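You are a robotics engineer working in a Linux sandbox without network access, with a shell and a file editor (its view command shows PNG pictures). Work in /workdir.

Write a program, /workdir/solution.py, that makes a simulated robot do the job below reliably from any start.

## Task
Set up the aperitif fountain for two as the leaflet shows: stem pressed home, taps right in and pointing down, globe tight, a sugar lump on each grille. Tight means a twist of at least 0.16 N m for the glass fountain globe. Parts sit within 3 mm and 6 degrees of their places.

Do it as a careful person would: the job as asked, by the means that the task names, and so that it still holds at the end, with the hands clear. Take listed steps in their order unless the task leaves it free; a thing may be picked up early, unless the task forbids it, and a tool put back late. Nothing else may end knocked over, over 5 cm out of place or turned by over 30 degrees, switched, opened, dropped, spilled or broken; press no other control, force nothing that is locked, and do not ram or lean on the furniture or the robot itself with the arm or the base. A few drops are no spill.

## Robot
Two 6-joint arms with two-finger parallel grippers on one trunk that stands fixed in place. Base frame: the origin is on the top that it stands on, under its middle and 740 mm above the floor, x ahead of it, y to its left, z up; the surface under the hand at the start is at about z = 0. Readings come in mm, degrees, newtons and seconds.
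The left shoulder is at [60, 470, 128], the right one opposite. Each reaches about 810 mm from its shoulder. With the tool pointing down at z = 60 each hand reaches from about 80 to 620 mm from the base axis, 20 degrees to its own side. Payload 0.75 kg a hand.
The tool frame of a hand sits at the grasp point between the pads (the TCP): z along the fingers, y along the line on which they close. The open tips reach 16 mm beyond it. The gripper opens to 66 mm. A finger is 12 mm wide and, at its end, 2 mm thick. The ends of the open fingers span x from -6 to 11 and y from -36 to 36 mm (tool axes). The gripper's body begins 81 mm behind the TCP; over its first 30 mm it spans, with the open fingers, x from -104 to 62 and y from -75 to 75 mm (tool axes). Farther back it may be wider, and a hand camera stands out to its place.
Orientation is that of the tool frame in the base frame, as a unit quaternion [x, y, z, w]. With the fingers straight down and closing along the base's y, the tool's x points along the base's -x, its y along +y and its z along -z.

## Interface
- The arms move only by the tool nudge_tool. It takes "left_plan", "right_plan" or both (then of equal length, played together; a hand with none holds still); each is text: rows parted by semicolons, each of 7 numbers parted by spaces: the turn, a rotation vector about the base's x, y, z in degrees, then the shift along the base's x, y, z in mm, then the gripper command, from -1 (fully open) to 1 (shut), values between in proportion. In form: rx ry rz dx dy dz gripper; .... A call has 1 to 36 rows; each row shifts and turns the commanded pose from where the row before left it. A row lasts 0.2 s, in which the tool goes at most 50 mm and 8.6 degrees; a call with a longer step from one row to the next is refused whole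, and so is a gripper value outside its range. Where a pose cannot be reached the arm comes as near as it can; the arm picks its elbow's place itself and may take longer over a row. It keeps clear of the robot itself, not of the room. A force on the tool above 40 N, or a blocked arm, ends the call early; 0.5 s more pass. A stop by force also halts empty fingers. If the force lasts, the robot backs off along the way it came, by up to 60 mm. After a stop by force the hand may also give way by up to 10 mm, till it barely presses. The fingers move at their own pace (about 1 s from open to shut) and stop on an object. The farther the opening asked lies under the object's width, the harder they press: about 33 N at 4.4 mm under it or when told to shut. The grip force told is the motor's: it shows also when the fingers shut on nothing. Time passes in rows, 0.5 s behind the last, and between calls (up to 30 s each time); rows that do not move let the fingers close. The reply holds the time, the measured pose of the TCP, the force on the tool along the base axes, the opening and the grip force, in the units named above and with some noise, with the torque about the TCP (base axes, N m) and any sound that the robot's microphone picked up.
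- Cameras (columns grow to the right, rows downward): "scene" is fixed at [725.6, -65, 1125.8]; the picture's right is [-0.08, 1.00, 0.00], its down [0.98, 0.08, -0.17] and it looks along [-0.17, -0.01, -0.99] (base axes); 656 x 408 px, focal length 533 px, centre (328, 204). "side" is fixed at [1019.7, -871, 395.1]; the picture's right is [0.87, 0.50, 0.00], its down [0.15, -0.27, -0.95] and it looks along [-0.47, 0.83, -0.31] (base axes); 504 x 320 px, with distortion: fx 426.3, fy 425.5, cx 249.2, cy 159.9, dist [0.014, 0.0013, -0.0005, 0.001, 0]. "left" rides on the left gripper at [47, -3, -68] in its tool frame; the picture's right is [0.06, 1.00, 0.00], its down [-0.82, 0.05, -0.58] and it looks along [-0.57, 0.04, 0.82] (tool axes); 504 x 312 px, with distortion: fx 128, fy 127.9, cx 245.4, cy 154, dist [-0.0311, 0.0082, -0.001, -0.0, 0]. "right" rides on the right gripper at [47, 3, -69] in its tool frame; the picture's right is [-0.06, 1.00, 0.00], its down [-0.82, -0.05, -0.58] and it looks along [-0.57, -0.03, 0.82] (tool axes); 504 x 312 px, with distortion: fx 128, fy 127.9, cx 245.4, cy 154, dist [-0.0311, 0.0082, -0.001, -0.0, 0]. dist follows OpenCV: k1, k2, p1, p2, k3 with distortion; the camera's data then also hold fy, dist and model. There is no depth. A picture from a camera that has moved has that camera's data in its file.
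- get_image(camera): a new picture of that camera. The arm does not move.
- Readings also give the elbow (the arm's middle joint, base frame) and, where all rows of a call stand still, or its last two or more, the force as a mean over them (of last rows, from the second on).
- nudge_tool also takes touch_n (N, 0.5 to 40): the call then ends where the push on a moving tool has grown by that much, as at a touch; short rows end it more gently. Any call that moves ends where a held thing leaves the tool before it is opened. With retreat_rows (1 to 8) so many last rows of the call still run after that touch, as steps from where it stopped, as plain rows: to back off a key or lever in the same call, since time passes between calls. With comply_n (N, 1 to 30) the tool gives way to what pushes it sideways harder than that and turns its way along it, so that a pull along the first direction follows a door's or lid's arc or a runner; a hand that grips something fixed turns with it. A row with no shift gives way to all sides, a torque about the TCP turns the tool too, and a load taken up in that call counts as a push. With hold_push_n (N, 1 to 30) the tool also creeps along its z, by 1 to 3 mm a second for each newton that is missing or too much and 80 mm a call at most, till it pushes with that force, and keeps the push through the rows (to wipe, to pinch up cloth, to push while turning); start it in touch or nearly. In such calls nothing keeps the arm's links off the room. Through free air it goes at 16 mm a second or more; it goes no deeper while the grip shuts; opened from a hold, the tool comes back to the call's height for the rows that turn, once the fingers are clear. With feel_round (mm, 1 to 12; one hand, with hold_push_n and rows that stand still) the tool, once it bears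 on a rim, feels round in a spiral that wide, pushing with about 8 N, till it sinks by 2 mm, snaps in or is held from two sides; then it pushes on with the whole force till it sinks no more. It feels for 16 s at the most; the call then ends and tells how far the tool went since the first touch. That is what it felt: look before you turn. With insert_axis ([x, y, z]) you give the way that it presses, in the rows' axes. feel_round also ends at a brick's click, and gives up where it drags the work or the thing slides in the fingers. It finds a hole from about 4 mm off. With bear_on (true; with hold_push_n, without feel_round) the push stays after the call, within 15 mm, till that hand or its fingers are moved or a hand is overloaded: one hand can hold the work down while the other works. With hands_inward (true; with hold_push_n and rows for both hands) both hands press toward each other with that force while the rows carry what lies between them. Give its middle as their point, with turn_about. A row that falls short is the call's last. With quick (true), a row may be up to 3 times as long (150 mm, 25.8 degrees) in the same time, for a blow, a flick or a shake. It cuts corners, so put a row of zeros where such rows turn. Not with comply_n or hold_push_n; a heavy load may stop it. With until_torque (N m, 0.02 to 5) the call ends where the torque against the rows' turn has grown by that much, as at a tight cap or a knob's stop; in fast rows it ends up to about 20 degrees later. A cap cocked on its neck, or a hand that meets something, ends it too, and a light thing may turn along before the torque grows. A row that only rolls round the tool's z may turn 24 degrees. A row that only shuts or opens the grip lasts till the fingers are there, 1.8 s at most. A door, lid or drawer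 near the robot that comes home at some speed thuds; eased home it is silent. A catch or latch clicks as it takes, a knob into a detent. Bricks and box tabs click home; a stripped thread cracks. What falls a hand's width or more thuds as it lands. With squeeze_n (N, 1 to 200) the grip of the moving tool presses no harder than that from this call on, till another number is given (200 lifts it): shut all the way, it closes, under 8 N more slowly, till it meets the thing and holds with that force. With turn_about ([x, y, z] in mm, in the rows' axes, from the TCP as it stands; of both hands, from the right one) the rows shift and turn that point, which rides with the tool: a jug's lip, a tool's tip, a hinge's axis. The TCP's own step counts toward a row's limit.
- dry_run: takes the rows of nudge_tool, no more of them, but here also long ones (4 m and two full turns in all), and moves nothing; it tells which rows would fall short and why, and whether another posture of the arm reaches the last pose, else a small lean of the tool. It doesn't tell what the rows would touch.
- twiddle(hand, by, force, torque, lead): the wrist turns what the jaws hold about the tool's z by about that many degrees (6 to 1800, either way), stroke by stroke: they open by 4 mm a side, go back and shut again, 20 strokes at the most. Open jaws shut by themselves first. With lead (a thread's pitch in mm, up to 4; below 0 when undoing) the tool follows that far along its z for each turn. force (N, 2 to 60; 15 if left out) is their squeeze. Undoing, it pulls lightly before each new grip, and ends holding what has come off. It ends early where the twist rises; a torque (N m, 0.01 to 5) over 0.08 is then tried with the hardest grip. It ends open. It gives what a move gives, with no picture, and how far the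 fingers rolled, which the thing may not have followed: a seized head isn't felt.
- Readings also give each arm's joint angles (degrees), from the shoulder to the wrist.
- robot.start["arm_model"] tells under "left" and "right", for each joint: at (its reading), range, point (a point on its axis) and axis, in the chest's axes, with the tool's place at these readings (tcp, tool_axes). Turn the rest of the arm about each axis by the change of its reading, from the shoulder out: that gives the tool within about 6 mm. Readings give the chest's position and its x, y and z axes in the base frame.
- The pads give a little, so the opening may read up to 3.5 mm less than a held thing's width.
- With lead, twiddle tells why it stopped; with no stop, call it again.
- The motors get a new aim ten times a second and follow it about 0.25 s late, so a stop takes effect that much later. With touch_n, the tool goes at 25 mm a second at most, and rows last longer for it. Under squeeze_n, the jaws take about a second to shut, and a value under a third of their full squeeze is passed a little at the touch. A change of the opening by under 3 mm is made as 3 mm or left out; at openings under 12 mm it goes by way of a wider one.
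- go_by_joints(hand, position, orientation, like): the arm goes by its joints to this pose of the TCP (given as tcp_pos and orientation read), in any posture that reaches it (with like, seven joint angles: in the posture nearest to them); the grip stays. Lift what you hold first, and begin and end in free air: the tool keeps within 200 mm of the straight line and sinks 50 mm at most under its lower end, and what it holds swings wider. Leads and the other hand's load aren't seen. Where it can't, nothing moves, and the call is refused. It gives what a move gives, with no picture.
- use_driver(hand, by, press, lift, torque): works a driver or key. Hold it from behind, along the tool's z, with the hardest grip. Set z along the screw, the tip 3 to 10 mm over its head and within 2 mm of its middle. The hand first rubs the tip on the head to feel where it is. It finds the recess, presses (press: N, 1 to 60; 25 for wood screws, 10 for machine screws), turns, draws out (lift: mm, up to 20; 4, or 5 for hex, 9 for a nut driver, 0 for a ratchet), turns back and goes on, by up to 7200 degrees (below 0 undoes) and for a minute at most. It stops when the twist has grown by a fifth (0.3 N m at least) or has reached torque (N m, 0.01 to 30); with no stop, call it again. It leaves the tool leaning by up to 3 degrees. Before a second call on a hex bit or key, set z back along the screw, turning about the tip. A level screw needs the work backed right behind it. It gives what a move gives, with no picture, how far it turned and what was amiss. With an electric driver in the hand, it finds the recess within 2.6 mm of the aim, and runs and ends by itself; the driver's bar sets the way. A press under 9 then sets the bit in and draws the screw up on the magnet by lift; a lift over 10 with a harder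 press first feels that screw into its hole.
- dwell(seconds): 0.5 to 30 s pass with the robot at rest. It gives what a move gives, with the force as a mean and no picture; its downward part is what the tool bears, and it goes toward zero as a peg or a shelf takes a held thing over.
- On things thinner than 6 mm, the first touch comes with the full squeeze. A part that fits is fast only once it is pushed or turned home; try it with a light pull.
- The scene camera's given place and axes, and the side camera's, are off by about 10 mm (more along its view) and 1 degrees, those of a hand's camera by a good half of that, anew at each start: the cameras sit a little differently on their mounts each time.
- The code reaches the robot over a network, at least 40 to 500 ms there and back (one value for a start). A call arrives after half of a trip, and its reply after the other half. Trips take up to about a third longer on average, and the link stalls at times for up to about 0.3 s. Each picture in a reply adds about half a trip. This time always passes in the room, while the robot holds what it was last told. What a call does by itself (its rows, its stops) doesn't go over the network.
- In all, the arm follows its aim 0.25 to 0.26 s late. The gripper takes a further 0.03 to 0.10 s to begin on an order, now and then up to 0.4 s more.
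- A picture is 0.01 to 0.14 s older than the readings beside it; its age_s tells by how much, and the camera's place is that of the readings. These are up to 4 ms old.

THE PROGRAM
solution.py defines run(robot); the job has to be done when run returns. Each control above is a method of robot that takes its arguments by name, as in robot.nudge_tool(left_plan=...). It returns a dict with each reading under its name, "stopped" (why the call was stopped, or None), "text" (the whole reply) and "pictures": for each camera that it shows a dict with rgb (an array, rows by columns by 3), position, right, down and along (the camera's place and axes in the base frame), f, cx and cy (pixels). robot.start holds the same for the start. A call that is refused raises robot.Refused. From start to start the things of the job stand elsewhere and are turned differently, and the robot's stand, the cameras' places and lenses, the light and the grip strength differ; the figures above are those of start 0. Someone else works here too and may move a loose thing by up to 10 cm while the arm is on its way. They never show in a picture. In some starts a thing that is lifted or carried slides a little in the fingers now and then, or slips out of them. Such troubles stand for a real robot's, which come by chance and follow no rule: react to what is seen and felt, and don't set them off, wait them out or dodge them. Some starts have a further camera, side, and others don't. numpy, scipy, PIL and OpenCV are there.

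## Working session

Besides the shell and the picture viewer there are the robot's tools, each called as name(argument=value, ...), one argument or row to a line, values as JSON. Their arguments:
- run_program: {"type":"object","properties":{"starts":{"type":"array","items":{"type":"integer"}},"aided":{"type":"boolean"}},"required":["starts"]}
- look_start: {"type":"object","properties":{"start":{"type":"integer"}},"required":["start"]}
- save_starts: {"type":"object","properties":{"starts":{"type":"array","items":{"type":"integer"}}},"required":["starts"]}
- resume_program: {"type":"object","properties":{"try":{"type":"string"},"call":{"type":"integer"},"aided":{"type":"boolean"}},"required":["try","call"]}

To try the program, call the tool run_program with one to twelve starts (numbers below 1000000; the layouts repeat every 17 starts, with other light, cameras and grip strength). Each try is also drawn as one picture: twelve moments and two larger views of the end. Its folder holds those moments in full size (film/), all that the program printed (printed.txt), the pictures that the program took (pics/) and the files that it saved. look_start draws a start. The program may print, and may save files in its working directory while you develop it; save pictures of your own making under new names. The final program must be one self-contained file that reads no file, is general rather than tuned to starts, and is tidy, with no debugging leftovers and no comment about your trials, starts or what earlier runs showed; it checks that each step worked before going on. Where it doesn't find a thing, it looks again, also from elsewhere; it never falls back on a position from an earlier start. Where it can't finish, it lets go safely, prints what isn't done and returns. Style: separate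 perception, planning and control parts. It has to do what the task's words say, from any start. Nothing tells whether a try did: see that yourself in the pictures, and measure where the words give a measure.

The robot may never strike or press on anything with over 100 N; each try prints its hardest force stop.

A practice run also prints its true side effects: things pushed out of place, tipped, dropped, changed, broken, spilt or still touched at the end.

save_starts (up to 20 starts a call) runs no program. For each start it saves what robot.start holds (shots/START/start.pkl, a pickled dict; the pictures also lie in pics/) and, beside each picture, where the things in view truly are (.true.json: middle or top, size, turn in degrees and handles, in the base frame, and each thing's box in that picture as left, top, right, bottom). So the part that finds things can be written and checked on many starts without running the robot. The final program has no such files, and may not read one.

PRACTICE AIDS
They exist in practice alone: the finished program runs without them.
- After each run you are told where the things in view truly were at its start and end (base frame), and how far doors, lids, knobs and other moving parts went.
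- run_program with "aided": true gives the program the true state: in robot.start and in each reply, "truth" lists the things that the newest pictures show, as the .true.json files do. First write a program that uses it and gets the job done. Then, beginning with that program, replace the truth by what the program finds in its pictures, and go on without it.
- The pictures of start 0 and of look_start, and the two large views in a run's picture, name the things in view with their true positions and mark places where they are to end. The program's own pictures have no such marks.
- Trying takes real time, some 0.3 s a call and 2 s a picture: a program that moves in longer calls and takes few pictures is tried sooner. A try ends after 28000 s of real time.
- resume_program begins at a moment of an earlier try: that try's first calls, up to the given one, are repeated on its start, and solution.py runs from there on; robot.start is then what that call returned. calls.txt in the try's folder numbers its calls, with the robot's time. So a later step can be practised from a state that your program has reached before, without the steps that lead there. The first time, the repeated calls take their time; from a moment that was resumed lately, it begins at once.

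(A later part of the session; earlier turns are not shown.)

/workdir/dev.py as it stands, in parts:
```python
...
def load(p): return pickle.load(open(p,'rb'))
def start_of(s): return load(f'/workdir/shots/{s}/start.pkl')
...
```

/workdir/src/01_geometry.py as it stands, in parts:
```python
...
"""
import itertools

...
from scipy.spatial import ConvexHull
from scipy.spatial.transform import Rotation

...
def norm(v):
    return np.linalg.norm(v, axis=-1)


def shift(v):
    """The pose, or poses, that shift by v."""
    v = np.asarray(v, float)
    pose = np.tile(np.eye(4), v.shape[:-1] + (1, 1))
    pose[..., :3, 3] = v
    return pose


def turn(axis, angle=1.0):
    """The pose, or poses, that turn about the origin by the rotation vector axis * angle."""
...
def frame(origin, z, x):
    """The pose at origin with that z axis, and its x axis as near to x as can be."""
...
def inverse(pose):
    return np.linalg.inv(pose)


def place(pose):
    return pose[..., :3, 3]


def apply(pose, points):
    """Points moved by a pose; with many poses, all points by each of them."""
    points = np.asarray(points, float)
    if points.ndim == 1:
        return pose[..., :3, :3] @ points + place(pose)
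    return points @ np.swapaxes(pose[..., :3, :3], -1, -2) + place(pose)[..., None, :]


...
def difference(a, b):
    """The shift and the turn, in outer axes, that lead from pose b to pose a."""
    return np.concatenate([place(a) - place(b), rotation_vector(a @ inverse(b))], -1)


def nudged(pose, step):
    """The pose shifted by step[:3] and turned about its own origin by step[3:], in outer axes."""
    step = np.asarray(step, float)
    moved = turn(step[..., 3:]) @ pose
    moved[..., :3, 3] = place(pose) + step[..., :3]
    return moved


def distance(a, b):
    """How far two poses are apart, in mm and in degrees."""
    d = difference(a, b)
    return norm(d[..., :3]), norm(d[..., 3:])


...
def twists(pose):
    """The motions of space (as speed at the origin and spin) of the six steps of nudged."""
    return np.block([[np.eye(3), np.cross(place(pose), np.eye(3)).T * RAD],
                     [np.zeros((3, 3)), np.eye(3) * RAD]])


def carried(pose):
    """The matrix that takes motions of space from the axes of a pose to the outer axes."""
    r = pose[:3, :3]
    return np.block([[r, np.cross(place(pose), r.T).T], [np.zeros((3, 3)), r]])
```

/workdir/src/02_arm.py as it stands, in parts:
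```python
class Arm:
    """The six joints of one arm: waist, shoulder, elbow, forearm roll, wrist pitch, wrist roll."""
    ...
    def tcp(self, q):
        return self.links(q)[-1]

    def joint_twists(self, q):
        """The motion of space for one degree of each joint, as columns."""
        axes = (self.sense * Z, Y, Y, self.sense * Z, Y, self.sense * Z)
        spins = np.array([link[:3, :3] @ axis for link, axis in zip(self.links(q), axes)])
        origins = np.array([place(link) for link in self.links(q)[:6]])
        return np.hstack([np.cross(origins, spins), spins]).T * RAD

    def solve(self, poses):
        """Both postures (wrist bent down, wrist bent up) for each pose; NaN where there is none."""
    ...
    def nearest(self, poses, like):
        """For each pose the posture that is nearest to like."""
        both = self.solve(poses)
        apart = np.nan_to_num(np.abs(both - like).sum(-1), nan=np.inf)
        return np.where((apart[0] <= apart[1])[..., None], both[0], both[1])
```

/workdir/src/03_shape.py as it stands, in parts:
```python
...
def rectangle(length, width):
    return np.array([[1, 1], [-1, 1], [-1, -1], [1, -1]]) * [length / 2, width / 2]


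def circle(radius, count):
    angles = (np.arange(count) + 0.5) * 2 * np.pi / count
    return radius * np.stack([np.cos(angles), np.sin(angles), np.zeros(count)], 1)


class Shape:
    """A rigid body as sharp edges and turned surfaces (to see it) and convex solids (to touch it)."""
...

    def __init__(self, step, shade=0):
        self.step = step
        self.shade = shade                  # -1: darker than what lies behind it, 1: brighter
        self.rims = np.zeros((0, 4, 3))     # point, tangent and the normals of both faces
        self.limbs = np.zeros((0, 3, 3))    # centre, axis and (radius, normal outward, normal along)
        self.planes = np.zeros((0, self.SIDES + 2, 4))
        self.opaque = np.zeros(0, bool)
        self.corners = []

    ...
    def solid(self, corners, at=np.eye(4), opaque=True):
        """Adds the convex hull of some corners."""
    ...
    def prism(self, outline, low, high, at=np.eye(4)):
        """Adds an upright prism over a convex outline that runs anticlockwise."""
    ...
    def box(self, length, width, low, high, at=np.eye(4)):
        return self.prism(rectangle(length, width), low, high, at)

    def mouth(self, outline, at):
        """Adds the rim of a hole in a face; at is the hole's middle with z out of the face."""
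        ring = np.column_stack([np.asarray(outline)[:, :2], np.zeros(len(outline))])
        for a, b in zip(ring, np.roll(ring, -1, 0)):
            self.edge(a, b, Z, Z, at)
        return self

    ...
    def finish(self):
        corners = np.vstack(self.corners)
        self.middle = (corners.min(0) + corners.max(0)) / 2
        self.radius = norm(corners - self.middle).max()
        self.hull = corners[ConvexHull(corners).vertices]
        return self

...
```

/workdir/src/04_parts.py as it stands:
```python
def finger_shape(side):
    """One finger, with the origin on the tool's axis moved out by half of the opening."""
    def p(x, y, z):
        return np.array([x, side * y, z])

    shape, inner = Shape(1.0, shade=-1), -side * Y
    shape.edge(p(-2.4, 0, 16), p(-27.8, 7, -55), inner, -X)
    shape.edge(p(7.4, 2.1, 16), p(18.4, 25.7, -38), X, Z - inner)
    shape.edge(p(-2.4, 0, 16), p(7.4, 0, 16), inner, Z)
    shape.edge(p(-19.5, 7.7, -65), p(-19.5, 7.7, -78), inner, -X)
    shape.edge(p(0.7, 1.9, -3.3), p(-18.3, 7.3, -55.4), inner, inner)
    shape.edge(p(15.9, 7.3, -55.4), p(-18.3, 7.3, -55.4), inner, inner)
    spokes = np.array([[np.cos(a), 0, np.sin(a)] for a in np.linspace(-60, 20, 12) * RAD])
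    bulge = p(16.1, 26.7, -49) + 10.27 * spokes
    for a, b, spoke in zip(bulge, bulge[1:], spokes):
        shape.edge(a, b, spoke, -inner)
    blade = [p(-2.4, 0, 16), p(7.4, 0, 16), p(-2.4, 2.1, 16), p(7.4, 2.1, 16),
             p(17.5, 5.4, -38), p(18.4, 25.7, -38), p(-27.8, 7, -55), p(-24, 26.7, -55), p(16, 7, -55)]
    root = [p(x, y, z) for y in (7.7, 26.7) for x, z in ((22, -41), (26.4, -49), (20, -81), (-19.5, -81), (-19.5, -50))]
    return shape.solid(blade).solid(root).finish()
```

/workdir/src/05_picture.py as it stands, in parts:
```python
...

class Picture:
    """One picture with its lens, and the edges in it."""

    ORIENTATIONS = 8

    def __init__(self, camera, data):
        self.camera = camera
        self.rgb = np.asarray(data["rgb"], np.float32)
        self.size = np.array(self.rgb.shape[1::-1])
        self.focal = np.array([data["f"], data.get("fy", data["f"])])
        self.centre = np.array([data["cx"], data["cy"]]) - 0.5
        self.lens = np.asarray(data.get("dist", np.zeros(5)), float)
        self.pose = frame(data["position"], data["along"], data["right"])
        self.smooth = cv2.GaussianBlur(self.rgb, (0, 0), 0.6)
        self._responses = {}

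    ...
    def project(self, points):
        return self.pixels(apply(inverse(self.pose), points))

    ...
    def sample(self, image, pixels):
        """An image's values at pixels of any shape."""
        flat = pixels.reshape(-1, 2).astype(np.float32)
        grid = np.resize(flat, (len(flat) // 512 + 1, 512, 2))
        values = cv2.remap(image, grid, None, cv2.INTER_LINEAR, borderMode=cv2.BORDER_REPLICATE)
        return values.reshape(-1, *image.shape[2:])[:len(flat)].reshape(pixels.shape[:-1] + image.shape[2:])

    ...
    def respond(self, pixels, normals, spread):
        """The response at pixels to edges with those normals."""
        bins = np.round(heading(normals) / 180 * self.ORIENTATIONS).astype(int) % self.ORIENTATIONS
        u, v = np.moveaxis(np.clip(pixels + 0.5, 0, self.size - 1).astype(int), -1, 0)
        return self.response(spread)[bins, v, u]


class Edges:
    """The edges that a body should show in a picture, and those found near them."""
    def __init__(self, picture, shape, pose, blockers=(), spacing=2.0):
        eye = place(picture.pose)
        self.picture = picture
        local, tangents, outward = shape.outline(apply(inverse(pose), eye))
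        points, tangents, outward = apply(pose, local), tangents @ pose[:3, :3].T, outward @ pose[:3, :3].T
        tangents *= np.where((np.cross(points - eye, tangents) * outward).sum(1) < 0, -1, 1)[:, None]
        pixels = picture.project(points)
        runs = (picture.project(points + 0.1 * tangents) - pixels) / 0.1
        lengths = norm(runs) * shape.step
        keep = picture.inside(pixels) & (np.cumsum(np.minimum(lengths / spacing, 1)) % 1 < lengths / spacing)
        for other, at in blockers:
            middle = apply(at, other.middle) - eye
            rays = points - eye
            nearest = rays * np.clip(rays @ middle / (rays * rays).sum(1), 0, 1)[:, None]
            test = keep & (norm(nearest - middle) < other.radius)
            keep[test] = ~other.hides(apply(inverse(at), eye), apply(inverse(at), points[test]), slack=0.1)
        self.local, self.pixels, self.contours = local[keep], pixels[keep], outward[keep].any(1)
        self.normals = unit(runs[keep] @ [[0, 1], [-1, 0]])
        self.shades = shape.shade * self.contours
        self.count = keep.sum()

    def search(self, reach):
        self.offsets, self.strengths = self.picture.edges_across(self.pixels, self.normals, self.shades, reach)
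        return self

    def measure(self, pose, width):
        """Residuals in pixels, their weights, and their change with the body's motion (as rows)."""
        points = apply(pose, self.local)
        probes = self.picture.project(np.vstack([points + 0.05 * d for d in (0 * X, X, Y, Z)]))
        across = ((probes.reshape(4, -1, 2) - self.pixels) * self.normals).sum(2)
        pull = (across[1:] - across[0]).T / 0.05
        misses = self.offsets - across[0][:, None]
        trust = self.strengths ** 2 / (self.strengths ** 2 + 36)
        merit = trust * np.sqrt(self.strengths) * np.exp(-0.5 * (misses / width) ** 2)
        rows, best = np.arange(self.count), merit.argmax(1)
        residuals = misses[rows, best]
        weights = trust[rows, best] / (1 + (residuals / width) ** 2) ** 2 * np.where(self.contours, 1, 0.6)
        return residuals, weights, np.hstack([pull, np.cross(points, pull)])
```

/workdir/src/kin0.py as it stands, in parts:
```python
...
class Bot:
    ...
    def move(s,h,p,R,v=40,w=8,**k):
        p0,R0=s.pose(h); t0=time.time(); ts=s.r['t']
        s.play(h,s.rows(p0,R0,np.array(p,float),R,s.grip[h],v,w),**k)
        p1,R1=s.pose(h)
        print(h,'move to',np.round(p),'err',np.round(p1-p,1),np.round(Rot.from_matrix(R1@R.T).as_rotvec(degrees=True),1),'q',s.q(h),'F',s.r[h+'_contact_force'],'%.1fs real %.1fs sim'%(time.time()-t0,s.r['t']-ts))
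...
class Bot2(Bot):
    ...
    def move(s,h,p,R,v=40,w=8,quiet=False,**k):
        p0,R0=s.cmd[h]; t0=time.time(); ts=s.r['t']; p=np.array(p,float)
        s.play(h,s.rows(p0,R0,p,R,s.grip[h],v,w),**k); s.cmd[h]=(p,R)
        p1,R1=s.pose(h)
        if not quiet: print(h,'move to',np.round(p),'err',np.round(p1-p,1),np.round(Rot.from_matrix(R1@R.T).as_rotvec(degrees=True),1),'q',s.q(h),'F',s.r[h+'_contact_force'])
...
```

View /workdir/v/a.jpg

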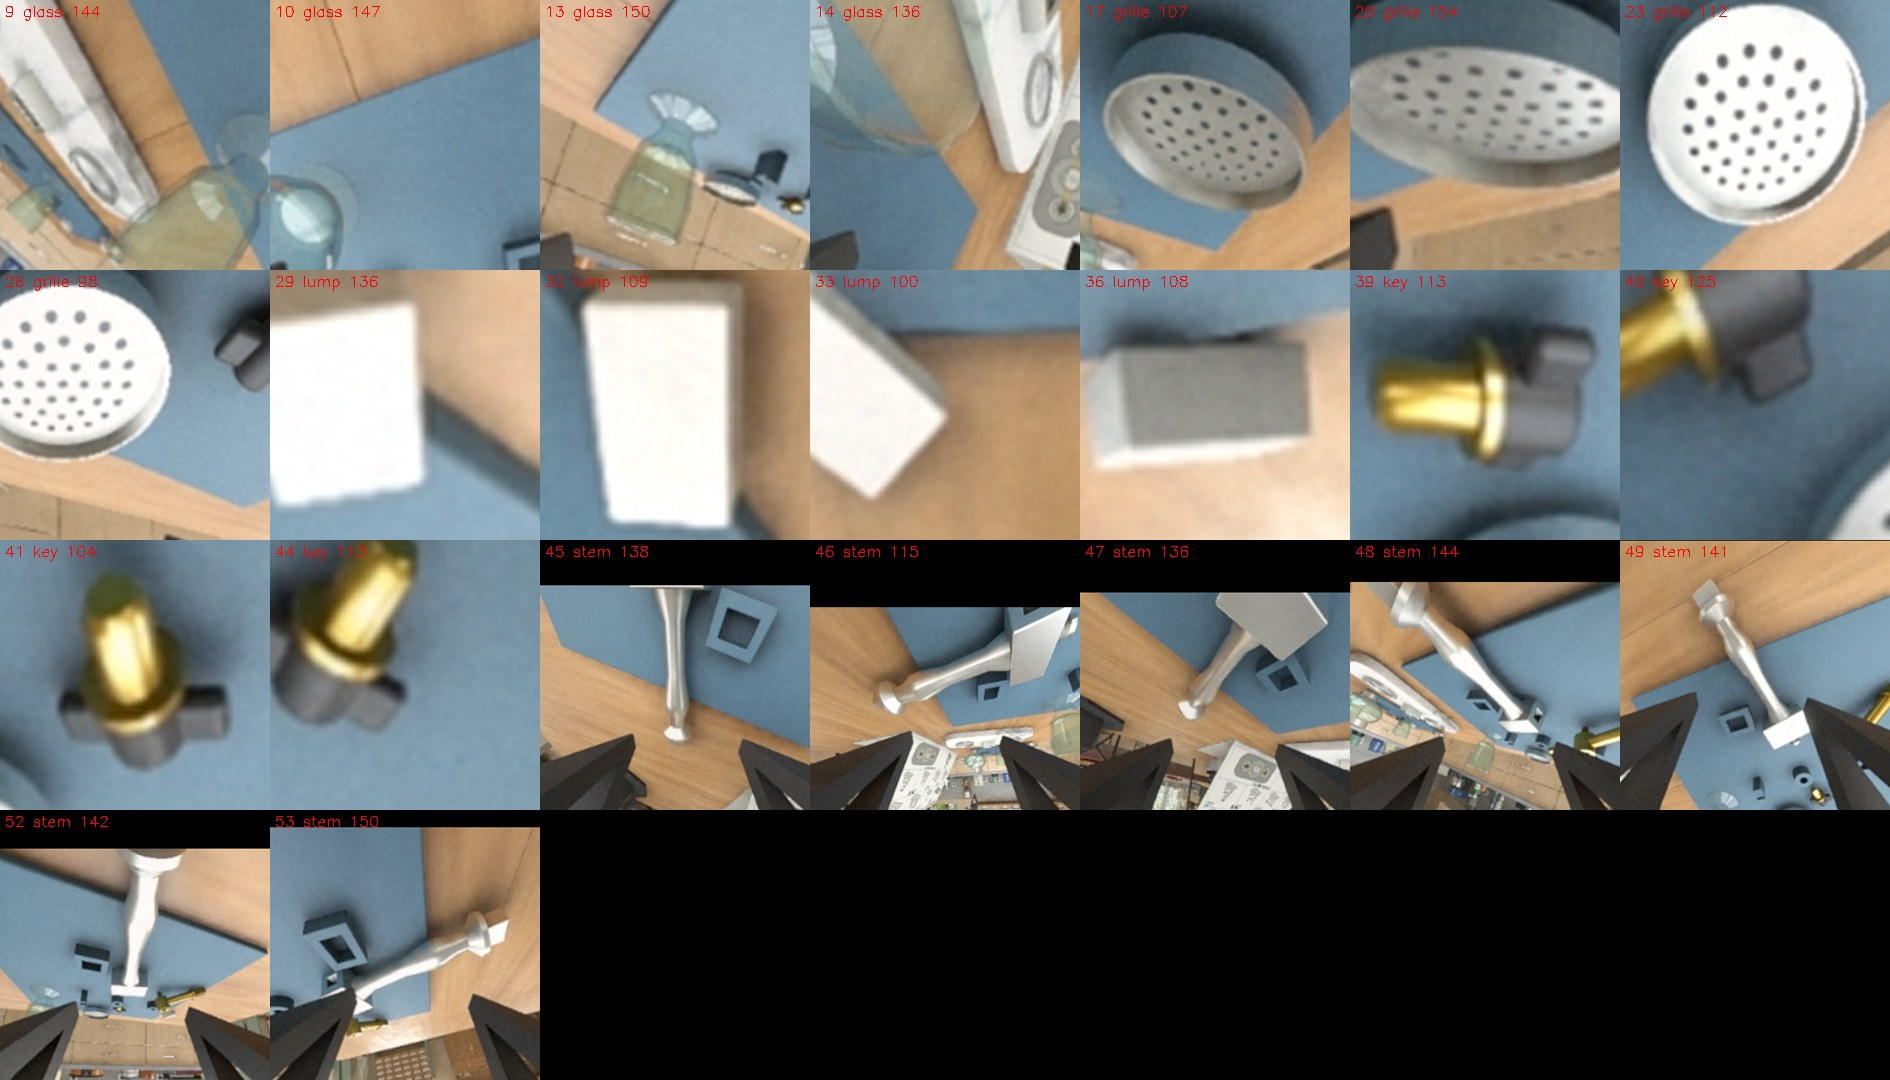

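```bash
cd /workdir; cat > src/06_belief.py <<'E'


class Belief:
    """The joint uncertainty of everything that is estimated: an extended Kalman filter."""

    SIZE = 180

    def __init__(self):
        self.error = np.zeros(self.SIZE)
        self.covariance = np.zeros((self.SIZE, self.SIZE))
        self.members = []

    def claim(self, member, sigma):
        first = self.members[-1].slot.stop if self.members else 0
        self.members.append(member)
        member.slot = slice(first, first + len(sigma))
        self.forget(member.slot, np.diag(np.square(sigma)))

    def forget(self, slot, covariance):
        self.covariance[slot], self.covariance[:, slot] = 0, 0
        self.covariance[slot, slot] = covariance

    def propose(self, link, information, pull):
        """Tries the error that best explains a measured motion; link takes errors to that motion."""
        cross = self.covariance @ link.T
        gain = np.linalg.inv(np.eye(len(link)) + information @ link @ cross)
        self.error = cross @ gain @ (pull + information @ link @ self.error)

    def accept(self, link, information):
        cross = self.covariance @ link.T
        self.covariance -= cross @ np.linalg.solve(np.eye(len(link)) + information @ link @ cross, information) @ cross.T
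        self.covariance = (self.covariance + self.covariance.T) / 2
        for member in self.members:
            member.absorb(self.error[member.slot])
        self.discard()

    def discard(self):
        self.error = np.zeros(self.SIZE)


class Frame:
    """A pose that is estimated, relative to a parent or to the room."""

    def __init__(self, belief, local, sigma, parent=None):
        self.belief, self.local, self.parent = belief, local, parent
        belief.claim(self, sigma)

    def absorb(self, error):
        self.local = nudged(self.local, error) if error.any() else self.local

    def pose(self):
        error = self.belief.error[self.slot]
        local = nudged(self.local, error) if error.any() else self.local
        return self.parent.pose() @ local if self.parent else local

    def motion(self):
        """The motion of space with which it moves for each error of the belief, as columns."""
        if not self.parent:
            columns, outer = np.zeros((6, self.belief.SIZE)), np.eye(4)
        else:
            columns, outer = self.parent.motion(), self.parent.pose()
        columns[:, self.slot] += carried(outer) @ twists(self.local)
        return columns

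    def _spread(self, sigma, axes):
        """The covariance of steps of that size in some axes, which are given in the room."""
        if axes is None:
            return np.diag(np.square(sigma))
        inner = inverse(self.parent.pose()) @ axes if self.parent else axes
        steps = np.linalg.solve(twists(self.local), carried(inner) @ twists(np.eye(4))) * sigma
        return steps @ steps.T

    def reset(self, parent, pose, sigma, axes=None):
        """Puts it at a pose in the room, from now on carried by that parent."""
        self.parent = parent
        self.local = inverse(parent.pose()) @ pose if parent else pose
        self.belief.forget(self.slot, self._spread(sigma, axes))

    def loosen(self, sigma, axes=None):
        self.belief.covariance[self.slot, self.slot] += self._spread(sigma, axes)

    def doubt(self, other, point):
        """How uncertain the place of a point on it is, seen from another frame."""
        link = self.motion() - other.motion()
        link = link[:3] + np.cross(link[3:].T, point).T
        return np.sqrt(np.trace(link @ self.belief.covariance @ link.T))


class Linkage:
    """The true place of an arm's end: each joint is read with an offset, and the arm stands shifted."""

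    def __init__(self, belief, arm):
        self.belief, self.arm = belief, arm
        self.values = np.zeros(9)
        self.joints, self.rest = np.zeros(6), np.eye(4)
        belief.claim(self, [0.7, 0.7, 0.7, 3, 3, 3, 9, 9, 5])

    @property
    def offsets(self):
        return (self.values + self.belief.error[self.slot])[:6]

    @property
    def stand(self):
        return shift((self.values + self.belief.error[self.slot])[6:])

    def absorb(self, error):
        self.values = self.values + error

    def read(self, joints, tcp):
        self.joints, self.rest = joints, inverse(self.arm.tcp(joints)) @ tcp

    def pose(self):
        return self.stand @ self.arm.tcp(self.joints + self.offsets) @ self.rest

    def motion(self):
        columns = np.zeros((6, self.belief.SIZE))
        columns[:, self.slot] = np.hstack([carried(self.stand) @ self.arm.joint_twists(self.joints + self.offsets),
                                           np.eye(6)[:, :3]])
        return columns


class Tool(Frame):
    """The true TCP. It wanders a little about the end of its linkage as the arm moves."""

    WANDER = np.array([0.9, 0.9, 0.9, 0.2, 0.2, 0.2])
    OPEN = 66.0

    def __init__(self, belief, arm):
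        super().__init__(belief, np.eye(4), self.WANDER, Linkage(belief, arm))
        self.gap = self.OPEN

    def read(self, joints, tcp, gap):
        kept = np.exp(-np.abs(joints - self.parent.joints).sum() / 60)
        self.local = nudged(np.eye(4), kept * difference(self.local, np.eye(4)))
        self.belief.covariance[self.slot] *= kept
        self.belief.covariance[:, self.slot] *= kept
        self.loosen(self.WANDER * np.sqrt(1 - kept ** 2))
        self.parent.read(joints, tcp)
        self.gap = gap

    def fingers(self):
        return [(shape, self.pose() @ shift(Y * side * self.gap / 2)) for side, shape in FINGERS.items()]


class Body(Frame):
    """A thing in the room."""

    def __init__(self, belief, kind, pose, sigma):
        super().__init__(belief, pose, sigma)
        self.kind, self.shape = kind, kind.shape
        self.match = 0.0        # the share of its edges that the last picture showed where expected

    def middle(self):
        return apply(self.pose(), self.shape.middle)


def edge_information(residuals, weights, rows, contours, most=40, noise=0.45, swelling=0.3):
    """What edges tell about a motion, as information matrix and pull.

    Edges next to each other share their errors, so no more than some of them count; and the
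    whole contour may look swollen or shrunk by blur.
    """
    weights = weights * min(1, most / max(weights.sum(), 1e-6)) / noise ** 2
    rows = np.column_stack([rows, contours])
    information, pull = rows.T @ (rows * weights[:, None]), rows.T @ (weights * residuals)
    share = information[:-1, -1] / (information[-1, -1] + swelling ** -2)
    return information[:-1, :-1] - np.outer(share, information[-1, :-1]), pull[:-1] - share * pull[-1]


def cross_entropy(score, size, spreads, count=300):
    """The best point of a score over standard normal variables, sought with ever sharper responses."""
    random = np.random.default_rng(0)
    mean, covariance = np.zeros(size), np.eye(size) * 1.5
    for spread in spreads:
        samples = random.multivariate_normal(mean, covariance, count)
        samples[0] = mean
        elite = samples[np.argsort(-score(samples, spread))[:count // 12]]
        mean, covariance = elite.mean(0), np.cov(elite.T) * 1.3 + np.eye(size) * 2e-4
    return mean


def sight(body, camera, picture, blockers):
    """Fits a body's edges in a picture and lets the belief learn from it if they match.

    Gives the share of the edges that match, or None if too little of the body is in view.
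    """
    belief = body.belief
    picture.pose = camera.pose()
    edges = Edges(picture, body.shape, body.pose(), blockers)
    if edges.count < 14:
        return None
    link = body.motion() - camera.motion()
    values, vectors = np.linalg.eigh(link @ belief.covariance @ link.T)
    root = vectors * np.sqrt(np.maximum(values, 1e-14))
    blur = np.sqrt(np.mean(np.square(edges.rows(body.pose()) @ root).sum(1)))
    if blur > 1.6:
        centre = shift(body.middle())
        steps = np.linalg.solve(twists(centre), root)
        thinned = slice(None, None, 1 + edges.count // 120)
        points, normals = apply(inverse(centre) @ body.pose(), edges.local[thinned]), edges.normals[thinned]

        def score(samples, spread):
            pixels = picture.pixels(apply(inverse(picture.pose) @ nudged(centre, samples @ steps.T), points))
            return picture.respond(pixels, normals, spread).mean(1) - 0.003 * np.square(samples).sum(1)

        best = cross_entropy(score, 6, [s for s in (6, 6, 4, 4, 2, 2, 1, 1) if s < 1.3 * blur])
        belief.error = belief.covariance @ link.T @ np.linalg.lstsq(root.T, best, rcond=None)[0]
    for reach, width in ((5, 2.2), (3, 1.2), (2, 0.8))[int(blur < 0.8):]:
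        picture.pose = camera.pose()
        edges = Edges(picture, body.shape, body.pose(), blockers)
        if edges.count < 10:
            belief.discard()
            return None
        edges.search(reach)
        for _ in range(2):
            information, pull = edge_information(*edges.measure(body.pose(), width), edges.contours)
            belief.propose(link, information, pull)
            picture.pose = camera.pose()
    match = edges.match(body.pose())
    surprise = norm(np.linalg.lstsq(root, link @ belief.error, rcond=None)[0])
    if match > body.kind.least_match and surprise < 6.5:
        belief.accept(link, information)
    else:
        belief.discard()
        match = min(match, body.kind.least_match)
    picture.pose = camera.pose()
    return match
E
python3 - <<'E'
import re
p='/workdir/src/05_picture.py'; s=open(p).read()
old=s[s.index('    def measure(self, pose, width):'):]
new='''    def across(self, points):
        return ((self.picture.project(points) - self.pixels) * self.normals).sum(-1)

    def rows(self, pose):
        """How far each edge moves across itself, in pixels, with the body's motion."""
        points = apply(pose, self.local)
        probes = self.across(points + 0.05 * np.eye(4, 3)[:, None])
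        pull = (probes[:3] - probes[3]).T / 0.05
        return np.hstack([pull, np.cross(points, pull)])

    def measure(self, pose, width):
        """Residuals in pixels, their weights, and their change with the body's motion."""
        misses = self.offsets - self.across(apply(pose, self.local))[:, None]
        trust = self.strengths ** 2 / (self.strengths ** 2 + self.faint ** 2)
        merit = trust * np.sqrt(self.strengths) * np.exp(-0.5 * (misses / width) ** 2)
        rows, best = np.arange(self.count), merit.argmax(1)
        residuals = misses[rows, best]
        weights = trust[rows, best] / (1 + (residuals / width) ** 2) ** 2 * np.where(self.contours, 1, 0.6)
        return residuals, weights, self.rows(pose)

    def match(self, pose):
        """The share of the edges that are found where the pose puts them."""
        return self.measure(pose, 1.2)[1].sum() / np.where(self.contours, 1, 0.6).sum()
'''
s=s.replace(old,new).replace("        self.count = keep.sum()\n","        self.count, self.faint = keep.sum(), shape.faint\n")
open(p,'w').write(s)
p='/workdir/src/03_shape.py'; s=open(p).read()
s=s.replace("def __init__(self, step, shade=0):","def __init__(self, step, shade=0, faint=6.0):").replace("        self.rims = np.zeros((0, 4, 3)) ","        self.faint = faint                  # the contrast of an edge that is half trusted\n        self.rims = np.zeros((0, 4, 3)) ")
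open(p,'w').write(s)
E
python3 -c "
exec(open('/workdir/dev.py').read())
s=start_of(0); print(s.keys()); print({k:(v if k!='rgb' else 0) for k,v in s['pictures']['left'].items()}); print(s['left_orientation'],s['left_tcp_pos'])
L=load('/workdir/runs/008_start2/log.pkl'); print(L[0][2]['text']); print(L[1][2]['text']); print([(l[0],l[2]['t']) for l in L[:12]])
"
```

```text
dict_keys(['stopped', 'text', 't', 'left_tcp_pos', 'left_orientation', 'left_contact_force', 'left_ft_torque', 'left_finger_gap', 'left_gripper_force', 'left_joint angles', 'left_elbow', 'right_tcp_pos', 'right_orientation', 'right_contact_force', 'right_ft_torque', 'right_finger_gap', 'right_gripper_force', 'right_joint angles', 'right_elbow', 'chest position', 'chest axes', 'pictures', 'arm_model'])
{'position': array([299.2,  77.9, 287. ]), 'right': array([-0.06,  1.  ,  0.01]), 'down': array([0.82, 0.04, 0.57]), 'along': array([ 0.57,  0.04, -0.82]), 'f': 128.0, 'cx': 245.4, 'cy': 154.0, 'fy': 127.9, 'dist': array([-0.03,  0.01, -0.  , -0.  ,  0.  ]), 'model': 'radial', 'age_s': 0.106, 'rgb': 0}
[0.0, 1.0, 0.005, -0.003] [345.0, 80.5, 218.0]
t: 1.8
left_tcp_pos: [403.4, 471.3, 226.4]
left_orientation: [0.002, 0.998, 0.0, 0.068]
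left_contact_force: [4.6, 0.2, 1.7]
left_ft_torque: [0.02, 0.12, -0.05]
left_finger_gap: 66.1
left_gripper_force: 0.1
left_joint angles: [-0.2, -8.1, 0.0, 99.9, 0.0, 80.5, -0.4]
left_elbow: [75.9, 470.0, 432.8]
right_tcp_pos: [327.7, -135.4, 245.0]
right_orientation: [-0.001, 1.0, -0.003, -0.003]
right_contact_force: [1.1, 0.9, 0.6]
right_ft_torque: [-0.04, 0.08, -0.01]
right_finger_gap: 66.1
right_gripper_force: 0.2
right_joint angles: [51.3, 14.7, 0.0, 67.4, 0.1, 98.6, 51.2]
right_elbow: [143.2, -366.1, 402.9]
chest position: [-0.2, -0.2, 127.9]
chest axes: [[1.0, 0.0, 0.0], [0.0, 1.0, 0.0], [0.0, 0.0, 1.0]]
t: 4.3
left_tcp_pos: [398.6, 442.9, 230.6]
left_orientation: [-0.001, 0.998, -0.027, 0.055]
left_contact_force: [-2.7, 0.0, -2.4]
left_ft_torque: [0.03, -0.07, -0.01]
left_finger_gap: 66.1
left_gripper_force: 0.1
left_joint angles: [3.0, -8.0, 0.0, 98.8, 2.8, 82.8, 2.9]
left_elbow: [77.1, 469.0, 432.9]
right_tcp_pos: [327.6, -135.4, 244.9]
right_orientation: [-0.001, 1.0, -0.004, -0.003]
right_contact_force: [0.6, 1.2, -0.2]
right_ft_torque: [-0.03, 0.02, -0.04]
right_finger_gap: 66.1
right_gripper_force: 0.0
right_joint angles: [51.3, 14.7, 0.0, 67.4, 0.1, 98.6, 51.2]
right_elbow: [143.2, -366.1, 402.9]
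left joints allow a turn about the tool's z of: [170.0, -170.0]
chest position: [-0.2, -0.2, 127.9]
chest axes: [[1.0, 0.0, 0.0], [0.0, 1.0, 0.0], [0.0, 0.0, 1.0]]
[('go', 1.8), ('all', 4.3), ('all', 5.8), ('all', 7.4), ('all', 8.9), ('j0', 10.2), ('j0', 11.3), ('j0', 12.5), ('j0', 13.6), ('j0', 14.7), ('j0', 15.8), ('j0', 16.9)]
```

```bash
cd /workdir; python3 - <<'E'
p='/workdir/src/04_parts.py'; s=open(p).read()
s=s[:s.index('    return shape.solid(blade).solid(root).finish()')]+'    return shape.solid(blade).solid(root).finish()\n'
s+='''

FINGERS = {side: finger_shape(side) for side in (1, -1)}

# Balls that cover the gripper and one finger (y from the pad outward): x, y, z, radius, margin.
GRIPPER_BALLS = np.array([[0, y, -92, 20, 7] for y in (-62, -37, -12, 12, 37, 62)] + [
    [-82, 0, -104, 28, 7], [-50, 0, -112, 22, 7], [52, 0, -76, 14, 6], [35, 0, -88, 11, 6],
    [0, 0, -125, 32, 8], [0, 0, -160, 30, 8], [0, 0, -200, 36, 10]], float)
FINGER_BALLS = np.array([
    [-0.4, 1.2, 14, 2, 0.8], [5.4, 1.2, 14, 2, 0.8], [-1, 2, 10, 3, 0.8], [5, 2, 10, 3, 0.8],
    [-2, 3.2, 5, 4, 0.8], [5.5, 3.2, 5, 4, 0.8], [-4, 5.8, -3, 5.2, 1], [6, 5.8, -3, 5.2, 1],
    [-6, 9.5, -15, 7.5, 1.5], [6.5, 9.5, -15, 7.5, 1.5], [-9, 13.5, -30, 10, 2], [7, 13.5, -30, 10, 2],
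    [-16, 17, -49, 12, 3], [0, 17, -49, 12, 3], [15, 17, -49, 12, 3], [-9, 17, -69, 13, 3], [9, 17, -69, 13, 3]])


def gripper_balls(gap):
    fingers = [(FINGER_BALLS + [0, gap / 2, 0, 0, 0]) * [1, side, 1, 1, 1] for side in (1, -1)]
    return np.vstack([GRIPPER_BALLS, *fingers])


def arm_balls(arm, joints, at_tool):
    """Centres, radii and margins of balls that cover an arm, and of those given in its tool's axes."""
    links = arm.links(joints)
    upper = np.outer(np.linspace(0.3, 1, 6), Z * arm.upper)
    fore = np.outer(np.linspace(0.15, 0.87, 7), Z * arm.fore)
    centres = [apply(links[1], upper), apply(links[2], fore), apply(links[-1], at_tool[:, :3])]
    return (np.concatenate(centres, -2), np.concatenate([[45] * 6, [34] * 7, at_tool[:, 3]]),
            np.concatenate([[15] * 13, at_tool[:, 4]]))


class Balls:
    """Balls in the room, which can be in the way like a shape."""

    def __init__(self, centres, radii):
        self.centres, self.radii = centres, radii
        self.middle = centres.mean(0)
        self.radius = (norm(centres - self.middle) + radii).max()

    def clearance(self, points):
        return (cdist(points, self.centres) - self.radii).min(1)

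    def hides(self, eye, points, slack=0.0):
        rays, centres = points - eye, self.centres - eye
        reach, lengths = rays @ centres.T, (rays * rays).sum(1)[:, None]
        share = np.clip(reach / lengths, 0, 1)
        return ((centres * centres).sum(1) - 2 * share * reach + share ** 2 * lengths < (self.radii - slack) ** 2).any(1)


class Kind:
    """A kind of thing: its shape, how it can lie, where it can be pinched, and its symmetry."""

    def __init__(self, name, shape, least_match=0.45, ups=(), pinches=(), alike=(np.eye(4),)):
        self.name, self.shape, self.least_match = name, shape.finish(), least_match
        self.ups = ups              # its own directions that may point up when it lies about
        self.pinches = pinches      # middle, closing axis, width and cost
        self.alike = np.array(alike)
        middles = [corners.mean(0) for corners in shape.corners]
        self.balls = np.array([[*m, norm(corners - m).max(), 0] for m, corners in zip(middles, shape.corners)])


def rounded(length, width, radii):
    """A rectangle with round corners of one radius at +x and another at -x."""
    outline = []
    for quarter, corner in enumerate(rectangle(2, 2)):
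        radius, angles = radii[int(corner[0] < 0)], (quarter + np.linspace(0, 1, 7)) * np.pi / 2
        outline.extend(corner * [length / 2 - radius, width / 2 - radius] + radius * np.stack([np.cos(angles), np.sin(angles)], 1))
    return np.array(outline)
'''
open(p,'w').write(s)
p='/workdir/src/01_geometry.py'; s=open(p).read()
s=s.replace("from scipy.spatial.transform","from scipy.spatial.distance import cdist\nfrom scipy.spatial.transform")
open(p,'w').write(s)
E
cat > src/04b_kinds.py <<'E'


SLAB, SOCKET_TOP, RING_X, BOARD_TOP = 19.5, 38.0, 70.0, 8.0


def plinth_shape():
    shape = Shape(2.0).prism(rounded(250, 120, (45, 29)), 0, SLAB).box(33.8, 27.4, SLAB, SOCKET_TOP)
    shape.mouth(rectangle(21, 15), shift(Z * SOCKET_TOP))
    for side in (1, -1):
        shape.turned([(0, SLAB), (28.8, SLAB), (28.1, 24.4), (0, 24.4)], shift(X * side * RING_X))
        shape.mouth(circle(25.1, 40), shift([side * RING_X, 0, 24.4]))
    return shape


def board_shape():
    return Shape(4.0).box(290, 270, 0, BOARD_TOP)


def leaflet_shape():
    """The leaning card, from the middle of its lower edge; x points out of its face."""
    shape = Shape(8.0).box(4, 420, 0, 297, turn(Y, -27) @ shift(-2 * X))
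    return shape.solid([(x, y, z) for y in (-210, 210) for x, z in ((-5, 0), (-140, 262), (-195, 0))], opaque=False)


PLINTH = Kind("plinth", plinth_shape())
BOARD = Kind("board", board_shape())
LEAFLET = Kind("leaflet", leaflet_shape())
E
mv src/04b_kinds.py src/04_parts2.py
cat > src/08_room.py <<'E'


class Room:
    """What is known of the hands, the cameras and the things on the table."""

    def __init__(self, start):
        self.belief = Belief()
        self.tools = {side: Tool(self.belief, Arm(start, side)) for side in SIDES}
        self.cameras = {"scene": Frame(self.belief, camera_pose(start["pictures"]["scene"]), [10, 10, 16, 1, 1, 1])}
        for side, tool in self.tools.items():
            mount = inverse(read_tcp(start, side)) @ camera_pose(start["pictures"][side])
            self.cameras[side] = Frame(self.belief, mount, [6, 6, 6, 0.5, 0.5, 0.5], tool)
        self.jaws = Body(self.belief, Kind("finger", FINGERS[1]), np.eye(4), np.zeros(6))
        self.bodies, self.clutter = [], []
        self.read(start)

    def read(self, reply):
        for side, tool in self.tools.items():
            joints, tcp = np.delete(reply[side + "_joint angles"], 2), read_tcp(reply, side)
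            finer = tool.parent.arm.nearest(tcp, joints)
            if np.abs(finer - joints).max() < 0.25:
                joints = (joints + finer) / 2
            tool.read(joints, tcp, reply[side + "_finger_gap"])

    def add(self, kind, pose, sigma):
        self.bodies.append(Body(self.belief, kind, pose, sigma))
        return self.bodies[-1]

    def arm_as_balls(self, side, at_tool):
        linkage = self.tools[side].parent
        centres, radii, _ = arm_balls(linkage.arm, linkage.joints + linkage.offsets, at_tool)
        return Balls(apply(linkage.stand, centres), radii), np.eye(4)

    def blockers(self, camera, but=None):
        """All that may hide something from a camera."""
        found = [(body.shape, body.pose()) for body in self.bodies if body is not but and body.known]
        for side, tool in self.tools.items():
            found += tool.fingers() + ([] if side == camera else [self.arm_as_balls(side, GRIPPER_BALLS)])
        return found

    def calibrate_mount(self, picture):
        """Finds where a hand's camera sits, from the dark fingers in its picture."""
        tool, camera = self.tools[picture.camera], self.cameras[picture.camera]
        dark = 1 / (1 + np.exp((picture.rgb.max(2) - 85) / 10))
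        for size, spreads in ((4, (8, 8, 5, 5, 3, 3, 2, 2)), (1.6, (3, 3, 2, 2))):
            picture.pose = camera.pose()
            seen = [(Edges(picture, shape, pose, spacing=5), pose) for shape, pose in tool.fingers()]
            points = np.vstack([apply(pose, edges.local[edges.contours]) for edges, pose in seen])
            normals = np.vstack([edges.normals[edges.contours] for edges, _ in seen])

            def score(samples, spread):
                pixels = picture.project(points - size * samples[:, None])
                blurred = cv2.GaussianBlur(dark, (0, 0), spread)
                inner, outer = (picture.sample(blurred, pixels + normals * spread * s) for s in (-1.2, 1.2))
                return (inner - outer).mean(1)

            camera.reset(tool, shift(size * cross_entropy(score, 3, spreads)) @ picture.pose, [1.5] * 3 + [0.45] * 3)
        matches = []
        for shape, pose in tool.fingers() * 2:
            self.jaws.shape = shape
            self.jaws.reset(tool, pose, [0.15] * 3 + [0.1] * 3)
            matches.append(sight(self.jaws, camera, picture, []) or 0)
        return min(matches[2:]) > self.jaws.kind.least_match

    def see(self, picture, bodies=None):
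        """Learns from a picture, beginning with the largest things in it."""
        camera = self.cameras[picture.camera]
        picture.pose = camera.pose()

        def looming(body):
            return body.shape.radius / norm(body.middle() - place(picture.pose))

        bodies = [body for body in bodies or self.bodies if body.known and body.kind is not LEAFLET]
        for body in sorted(bodies, key=lambda b: (b.kind not in (PLINTH, BOARD), -looming(b))):
            body.match = None
            if looming(body) * picture.focal[0] > 6:
                body.match = sight(body, camera, picture, self.blockers(picture.camera, body))
E
python3 - <<'E'
p='/workdir/src/05_picture.py'; s=open(p).read()
s=s.replace('''class Picture:
''','''SIDES = ("left", "right")


def read_tcp(reply, side):
    pose = shift(reply[side + "_tcp_pos"])
    pose[:3, :3] = Rotation.from_quat(reply[side + "_orientation"]).as_matrix()
    return pose


def camera_pose(data):
    return frame(data["position"], data["along"], data["right"])


class Picture:
''').replace('self.pose = frame(data["position"], data["along"], data["right"])','self.pose = camera_pose(data)')
open(p,'w').write(s)
p='/workdir/src/06_belief.py'; s=open(p).read()
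s=s.replace("        self.match = 0.0        # the share","        self.known = True       # false while it has to be looked for\n        self.match = None       # the share")
open(p,'w').write(s)
E
cat > src/09_space.py <<'E'


# ======================================================================================
# Planning
# ======================================================================================

class Space:
    """Where one arm is free to go, as the room is believed to be now. Joint angles are the true ones."""

    def __init__(self, room, side, ignored=()):
        self.tool = room.tools[side]
        self.arm = copy.copy(self.tool.parent.arm)
        self.arm.shoulder = apply(self.tool.parent.stand, self.arm.shoulder)
        self.joints = self.tool.parent.joints + self.tool.parent.offsets
        self.load = np.zeros((0, 5))
        self.obstacles = list(room.clutter)
        for body in room.bodies:
            if body.parent is self.tool:
                self.carry(body.kind, body.local)
            elif body not in ignored and body.known:
                self.obstacles.append((body.shape, body.pose()))
        other = SIDES[side == SIDES[0]]
        self.obstacles.append(room.arm_as_balls(other, gripper_balls(room.tools[other].gap)))

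    def carry(self, kind, pose_in_tool):
        self.load = np.column_stack([apply(pose_in_tool, kind.balls[:, :3]), kind.balls[:, 3:]])

    def postures(self, poses):
        """The joint angles for tool poses, well away from limits and singularities; else NaN."""
        joints = self.arm.solve(poses)[0]
        good = np.all((joints > self.arm.limits[:, 0] + 9) & (joints < self.arm.limits[:, 1] - 9), -1)
        return np.where((good & (joints[..., 2] > 31) & (joints[..., 4] > 17))[..., None], joints, np.nan)

    @staticmethod
    def strain(joints):
        """A cost that grows toward a stretched elbow, a straight wrist and the ends of the rolls."""
        def under(value, comfortable, span):
            return np.square(np.maximum(comfortable - value, 0) / span)

        rolls = under(-np.abs(joints[..., 3]), -110, 50) + under(-np.abs(joints[..., 5]), -140, 30)
        return np.nan_to_num(under(joints[..., 2], 58, 20) + under(joints[..., 4], 38, 16) + rolls, nan=np.inf)

    def slack(self, joints, gap, loaded=False, most=40.0):
        """How much room the arm has beyond its margins, in each of many postures."""
        flat = np.reshape(joints, (-1, 6))
        result, reached = np.full(len(flat), -np.inf), np.flatnonzero(~np.isnan(flat[:, 0]))
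        at_tool = np.vstack([gripper_balls(gap), self.load]) if loaded else gripper_balls(gap)
        for chunk in np.array_split(reached, 1 + len(reached) // 400) if len(reached) else ():
            centres, radii, margins = arm_balls(self.arm, flat[chunk], at_tool)
            keep_off = np.broadcast_to(radii + margins, centres.shape[:-1])
            free = np.minimum(centres[..., 2] - keep_off, most)
            for shape, pose in self.obstacles:
                near = norm(centres - apply(pose, shape.middle)) - shape.radius - keep_off < free
                if near.any():
                    room = shape.clearance(apply(inverse(pose), centres[near])) - keep_off[near]
                    free[near] = np.minimum(free[near], room)
            result[chunk] = free.min(1)
        return result.reshape(np.shape(joints)[:-1])

    def _passable(self, starts, ends, gap, wanted):
        """Whether straight joint moves keep clear; wanted gives the slack needed for each TCP place."""
        count = int(np.clip(np.abs(ends - starts).max() / 2.5, 4, 45))
        path = starts + np.linspace(0, 1, count + 1)[1:, None, None] * (ends - starts)
        return np.all(self.slack(path, gap, True, 25) >= wanted(place(self.arm.tcp(path))), 0)

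    def route(self, goal, gap):
        """Postures, straight between which the arm and its load get to the goal; None if there are none."""
        ends = np.array([self.joints, goal])
        places, slacks = place(self.arm.tcp(ends)), self.slack(ends, gap, True) - 2
        random = np.random.default_rng(0)
        for comfort, growth in ((22, 0.25), (9, 0.1)):
            def wanted(tcp):
                return np.minimum(comfort, (slacks + growth * norm(tcp[..., None, :] - places)).min(-1))

            if self._passable(ends[:1], ends[1:], gap, wanted)[0]:
                return [goal]
            for spread in (0.4, 1, 1.6):
                between = ends[0] + random.uniform(0, 1, (60, 1)) * (ends[1] - ends[0])
                vias = between + spread * random.normal([0, -14, 0, 0, 0, 0], [12, 12, 16, 18, 16, 18], (60, 6))
                vias = self.postures(self.arm.tcp(vias))
                vias = vias[self.slack(vias, gap, True) > comfort]
                if not len(vias):
                    continue
                cost = norm((vias[:, None] - ends) * [2, 2, 1.5, 1, 1, 0.7])
                leaving, arriving = (np.flatnonzero(self._passable(end[None], vias, gap, wanted)) for end in ends)
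                pairs = sorted(itertools.product(leaving, arriving),
                               key=lambda p: cost[p[0], 0] + cost[p[1], 1] + 1.5 * norm(vias[p[0]] - vias[p[1]]))
                for a, b in pairs[:12]:
                    if a == b or self._passable(vias[[a]], vias[[b]], gap, wanted)[0]:
                        return [vias[a], vias[b], goal]
        return None

    def line(self, goal):
        """The postures along the TCP's straight way to a pose; None if it leaves the arm's reach."""
        goal = goal @ inverse(self.tool.parent.rest @ self.tool.local)
        now = self.arm.tcp(self.joints)
        far, turned = distance(goal, now)
        shares = np.linspace(0, 1, 2 + int(far / 8 + turned / 3))[1:]
        path = self.arm.nearest(nudged(now, np.outer(shares, difference(goal, now))), self.joints)
        jumps = np.abs(np.diff(np.vstack([self.joints, path]), axis=0)).max()
        return path if jumps < 25 else None
E
sed -i 's/^import itertools/import copy\nimport itertools/' src/01_geometry.py
cat > src/11_hand.py <<'E'


# ======================================================================================
# Control
# ======================================================================================

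class Trouble(Exception):
    """A step did not go as planned."""


class Hand:
    """Drives one arm and its gripper.

    Friction gives each joint some play: the command has to lead by a certain angle before the joint
    follows. That lead is known roughly for either direction and is learned from every free move.
    """

    PARKED = np.array([0, -20, 100, 0, 90, 0.0])

    def __init__(self, robot, room, side):
        self.robot, self.room, self.side = robot, room, side
        self.tool = room.tools[side]
        self.linkage = self.tool.parent
        self.arm = self.linkage.arm
        self.command = self.linkage.joints
        self.opening = Tool.OPEN
        self.learned = np.zeros((2, 6))
        self.reply = robot.start

    def leads(self, joints):
        """The leads at which the joints begin to move down and up, as two rows."""
        _, _, elbow, _, wrist, _, tcp = self.arm.links(joints)
        outward = turn(Z, self.arm.sense * joints[0])[:3, 0]
        levers = (np.array([place(elbow), place(wrist), place(tcp)]) - self.arm.shoulder) @ outward / 1000
        sag = np.array([0, -levers @ [1.2, 1.3, 1.0], -(levers[1:] - levers[0]) @ [0.3, 0.6], 0, 0, 0])
        play = np.array([0.18, 0.75, 0.48, 0.35, 0.3, 0.28]) + 0.3 * np.abs(sag)
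        return sag + np.outer([-1, 1], play) + self.learned

    def note(self, reply):
        self.reply = reply
        self.room.read(reply)

    def park_directly(self):
        """Lets the robot itself bring the arm out of the way, which also tells its exact command."""
        pose = self.arm.tcp(self.PARKED)
        self.note(self.robot.go_by_joints(
            hand=self.side, position=place(pose).tolist(), like=np.insert(self.PARKED, 2, 0).tolist(),
            orientation=Rotation.from_matrix(pose[:3, :3]).as_quat().tolist()))
        self.command = self.linkage.joints if self.reply["stopped"] else self.PARKED

    def send(self, commands, **options):
        """Plays joint commands, one a row. Gives the reason if the robot stopped early."""
        commands = np.vstack([self.command, commands])
        poses = self.arm.tcp(commands)
        far, turned = distance(poses[1:], poses[:-1])
        parts = 1 + np.maximum(far / 46, turned / 8).astype(int)
        commands = np.vstack([np.linspace(a, b, n + 1)[1:] for a, b, n in zip(commands, commands[1:], parts)])
        grip = 1 - 2 * self.opening / Tool.OPEN
        for first in range(0, len(commands), 36):
            poses = self.arm.tcp(np.vstack([self.command, commands[first:first + 36]]))
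            rows = np.roll(difference(poses[1:], poses[:-1]), 3, 1)
            plan = "; ".join(" ".join(f"{value:.4f}" for value in (*row, grip)) for row in rows)
            self.note(self.robot.nudge_tool(**{self.side + "_plan": plan}, **options))
            if self.reply["stopped"]:
                self.command = self.linkage.joints
                return self.reply["stopped"]
            self.command = commands[first:first + 36][-1]
        return None

    def follow(self, path, speed, free=True, **options):
        """Moves the true joints along a path at that many mm a row, easing in and out."""
        start = self.linkage.joints
        path = np.vstack([start, np.asarray(path) - self.linkage.offsets])
        poses = self.arm.tcp(path)
        lengths = np.maximum(distance(poses[1:], poses[:-1])[0], norm(np.diff(path, axis=0) * [9, 9, 7, 5, 5, 4]))
        marks = np.concatenate([[0], np.cumsum(lengths + 1e-6)])
        count = 1 + int(marks[-1] / speed + 0.7)
        paces = np.minimum(1, np.minimum(np.arange(count) + 1, count - np.arange(count)) / 2.5)
        targets = np.stack([np.interp(np.cumsum(paces) / paces.sum() * marks[-1], marks, q) for q in path.T], 1)
        down, up = self.leads(start)
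        lean = np.clip((self.command - start - down) / np.maximum(up - down, 0.1), 0, 1)
        commands, run = [], np.zeros(6)
        for target, step in zip(targets, np.diff(np.vstack([start, targets]), axis=0)):
            lean = np.clip(lean + step / 0.06, 0, 1)
            run = np.where(run * step > 0, run + step, step)
            down, up = self.leads(target)
            commands.append(target + down + lean * (up - down))
        stopped = self.send(commands, **options)
        if free and not stopped:
            self._learn(start, run)
        return stopped

    def _learn(self, start, run):
        """Takes the present leads as those of the direction in which each joint last ran."""
        joints = self.linkage.joints
        surplus = self.command - joints - self.leads(joints)
        for row, sense in enumerate((-1, 1)):
            ran = (sense * run > 0.4) | ((sense * run > 0) & (sense * (joints - start) > 0.06))
            self.learned[row] += np.where(ran | (sense * surplus[row] > 0), np.clip(surplus[row], -0.7, 0.7), 0)
E
grep -n "SIDES" src/03_shape.py | head
```

```text
23:    SIDES = 12
31:        self.planes = np.zeros((0, self.SIDES + 2, 4))
86:                self.solid(np.vstack([circle(r, self.SIDES) + Z * z for r, z in (a, b)]), at, opaque)
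```

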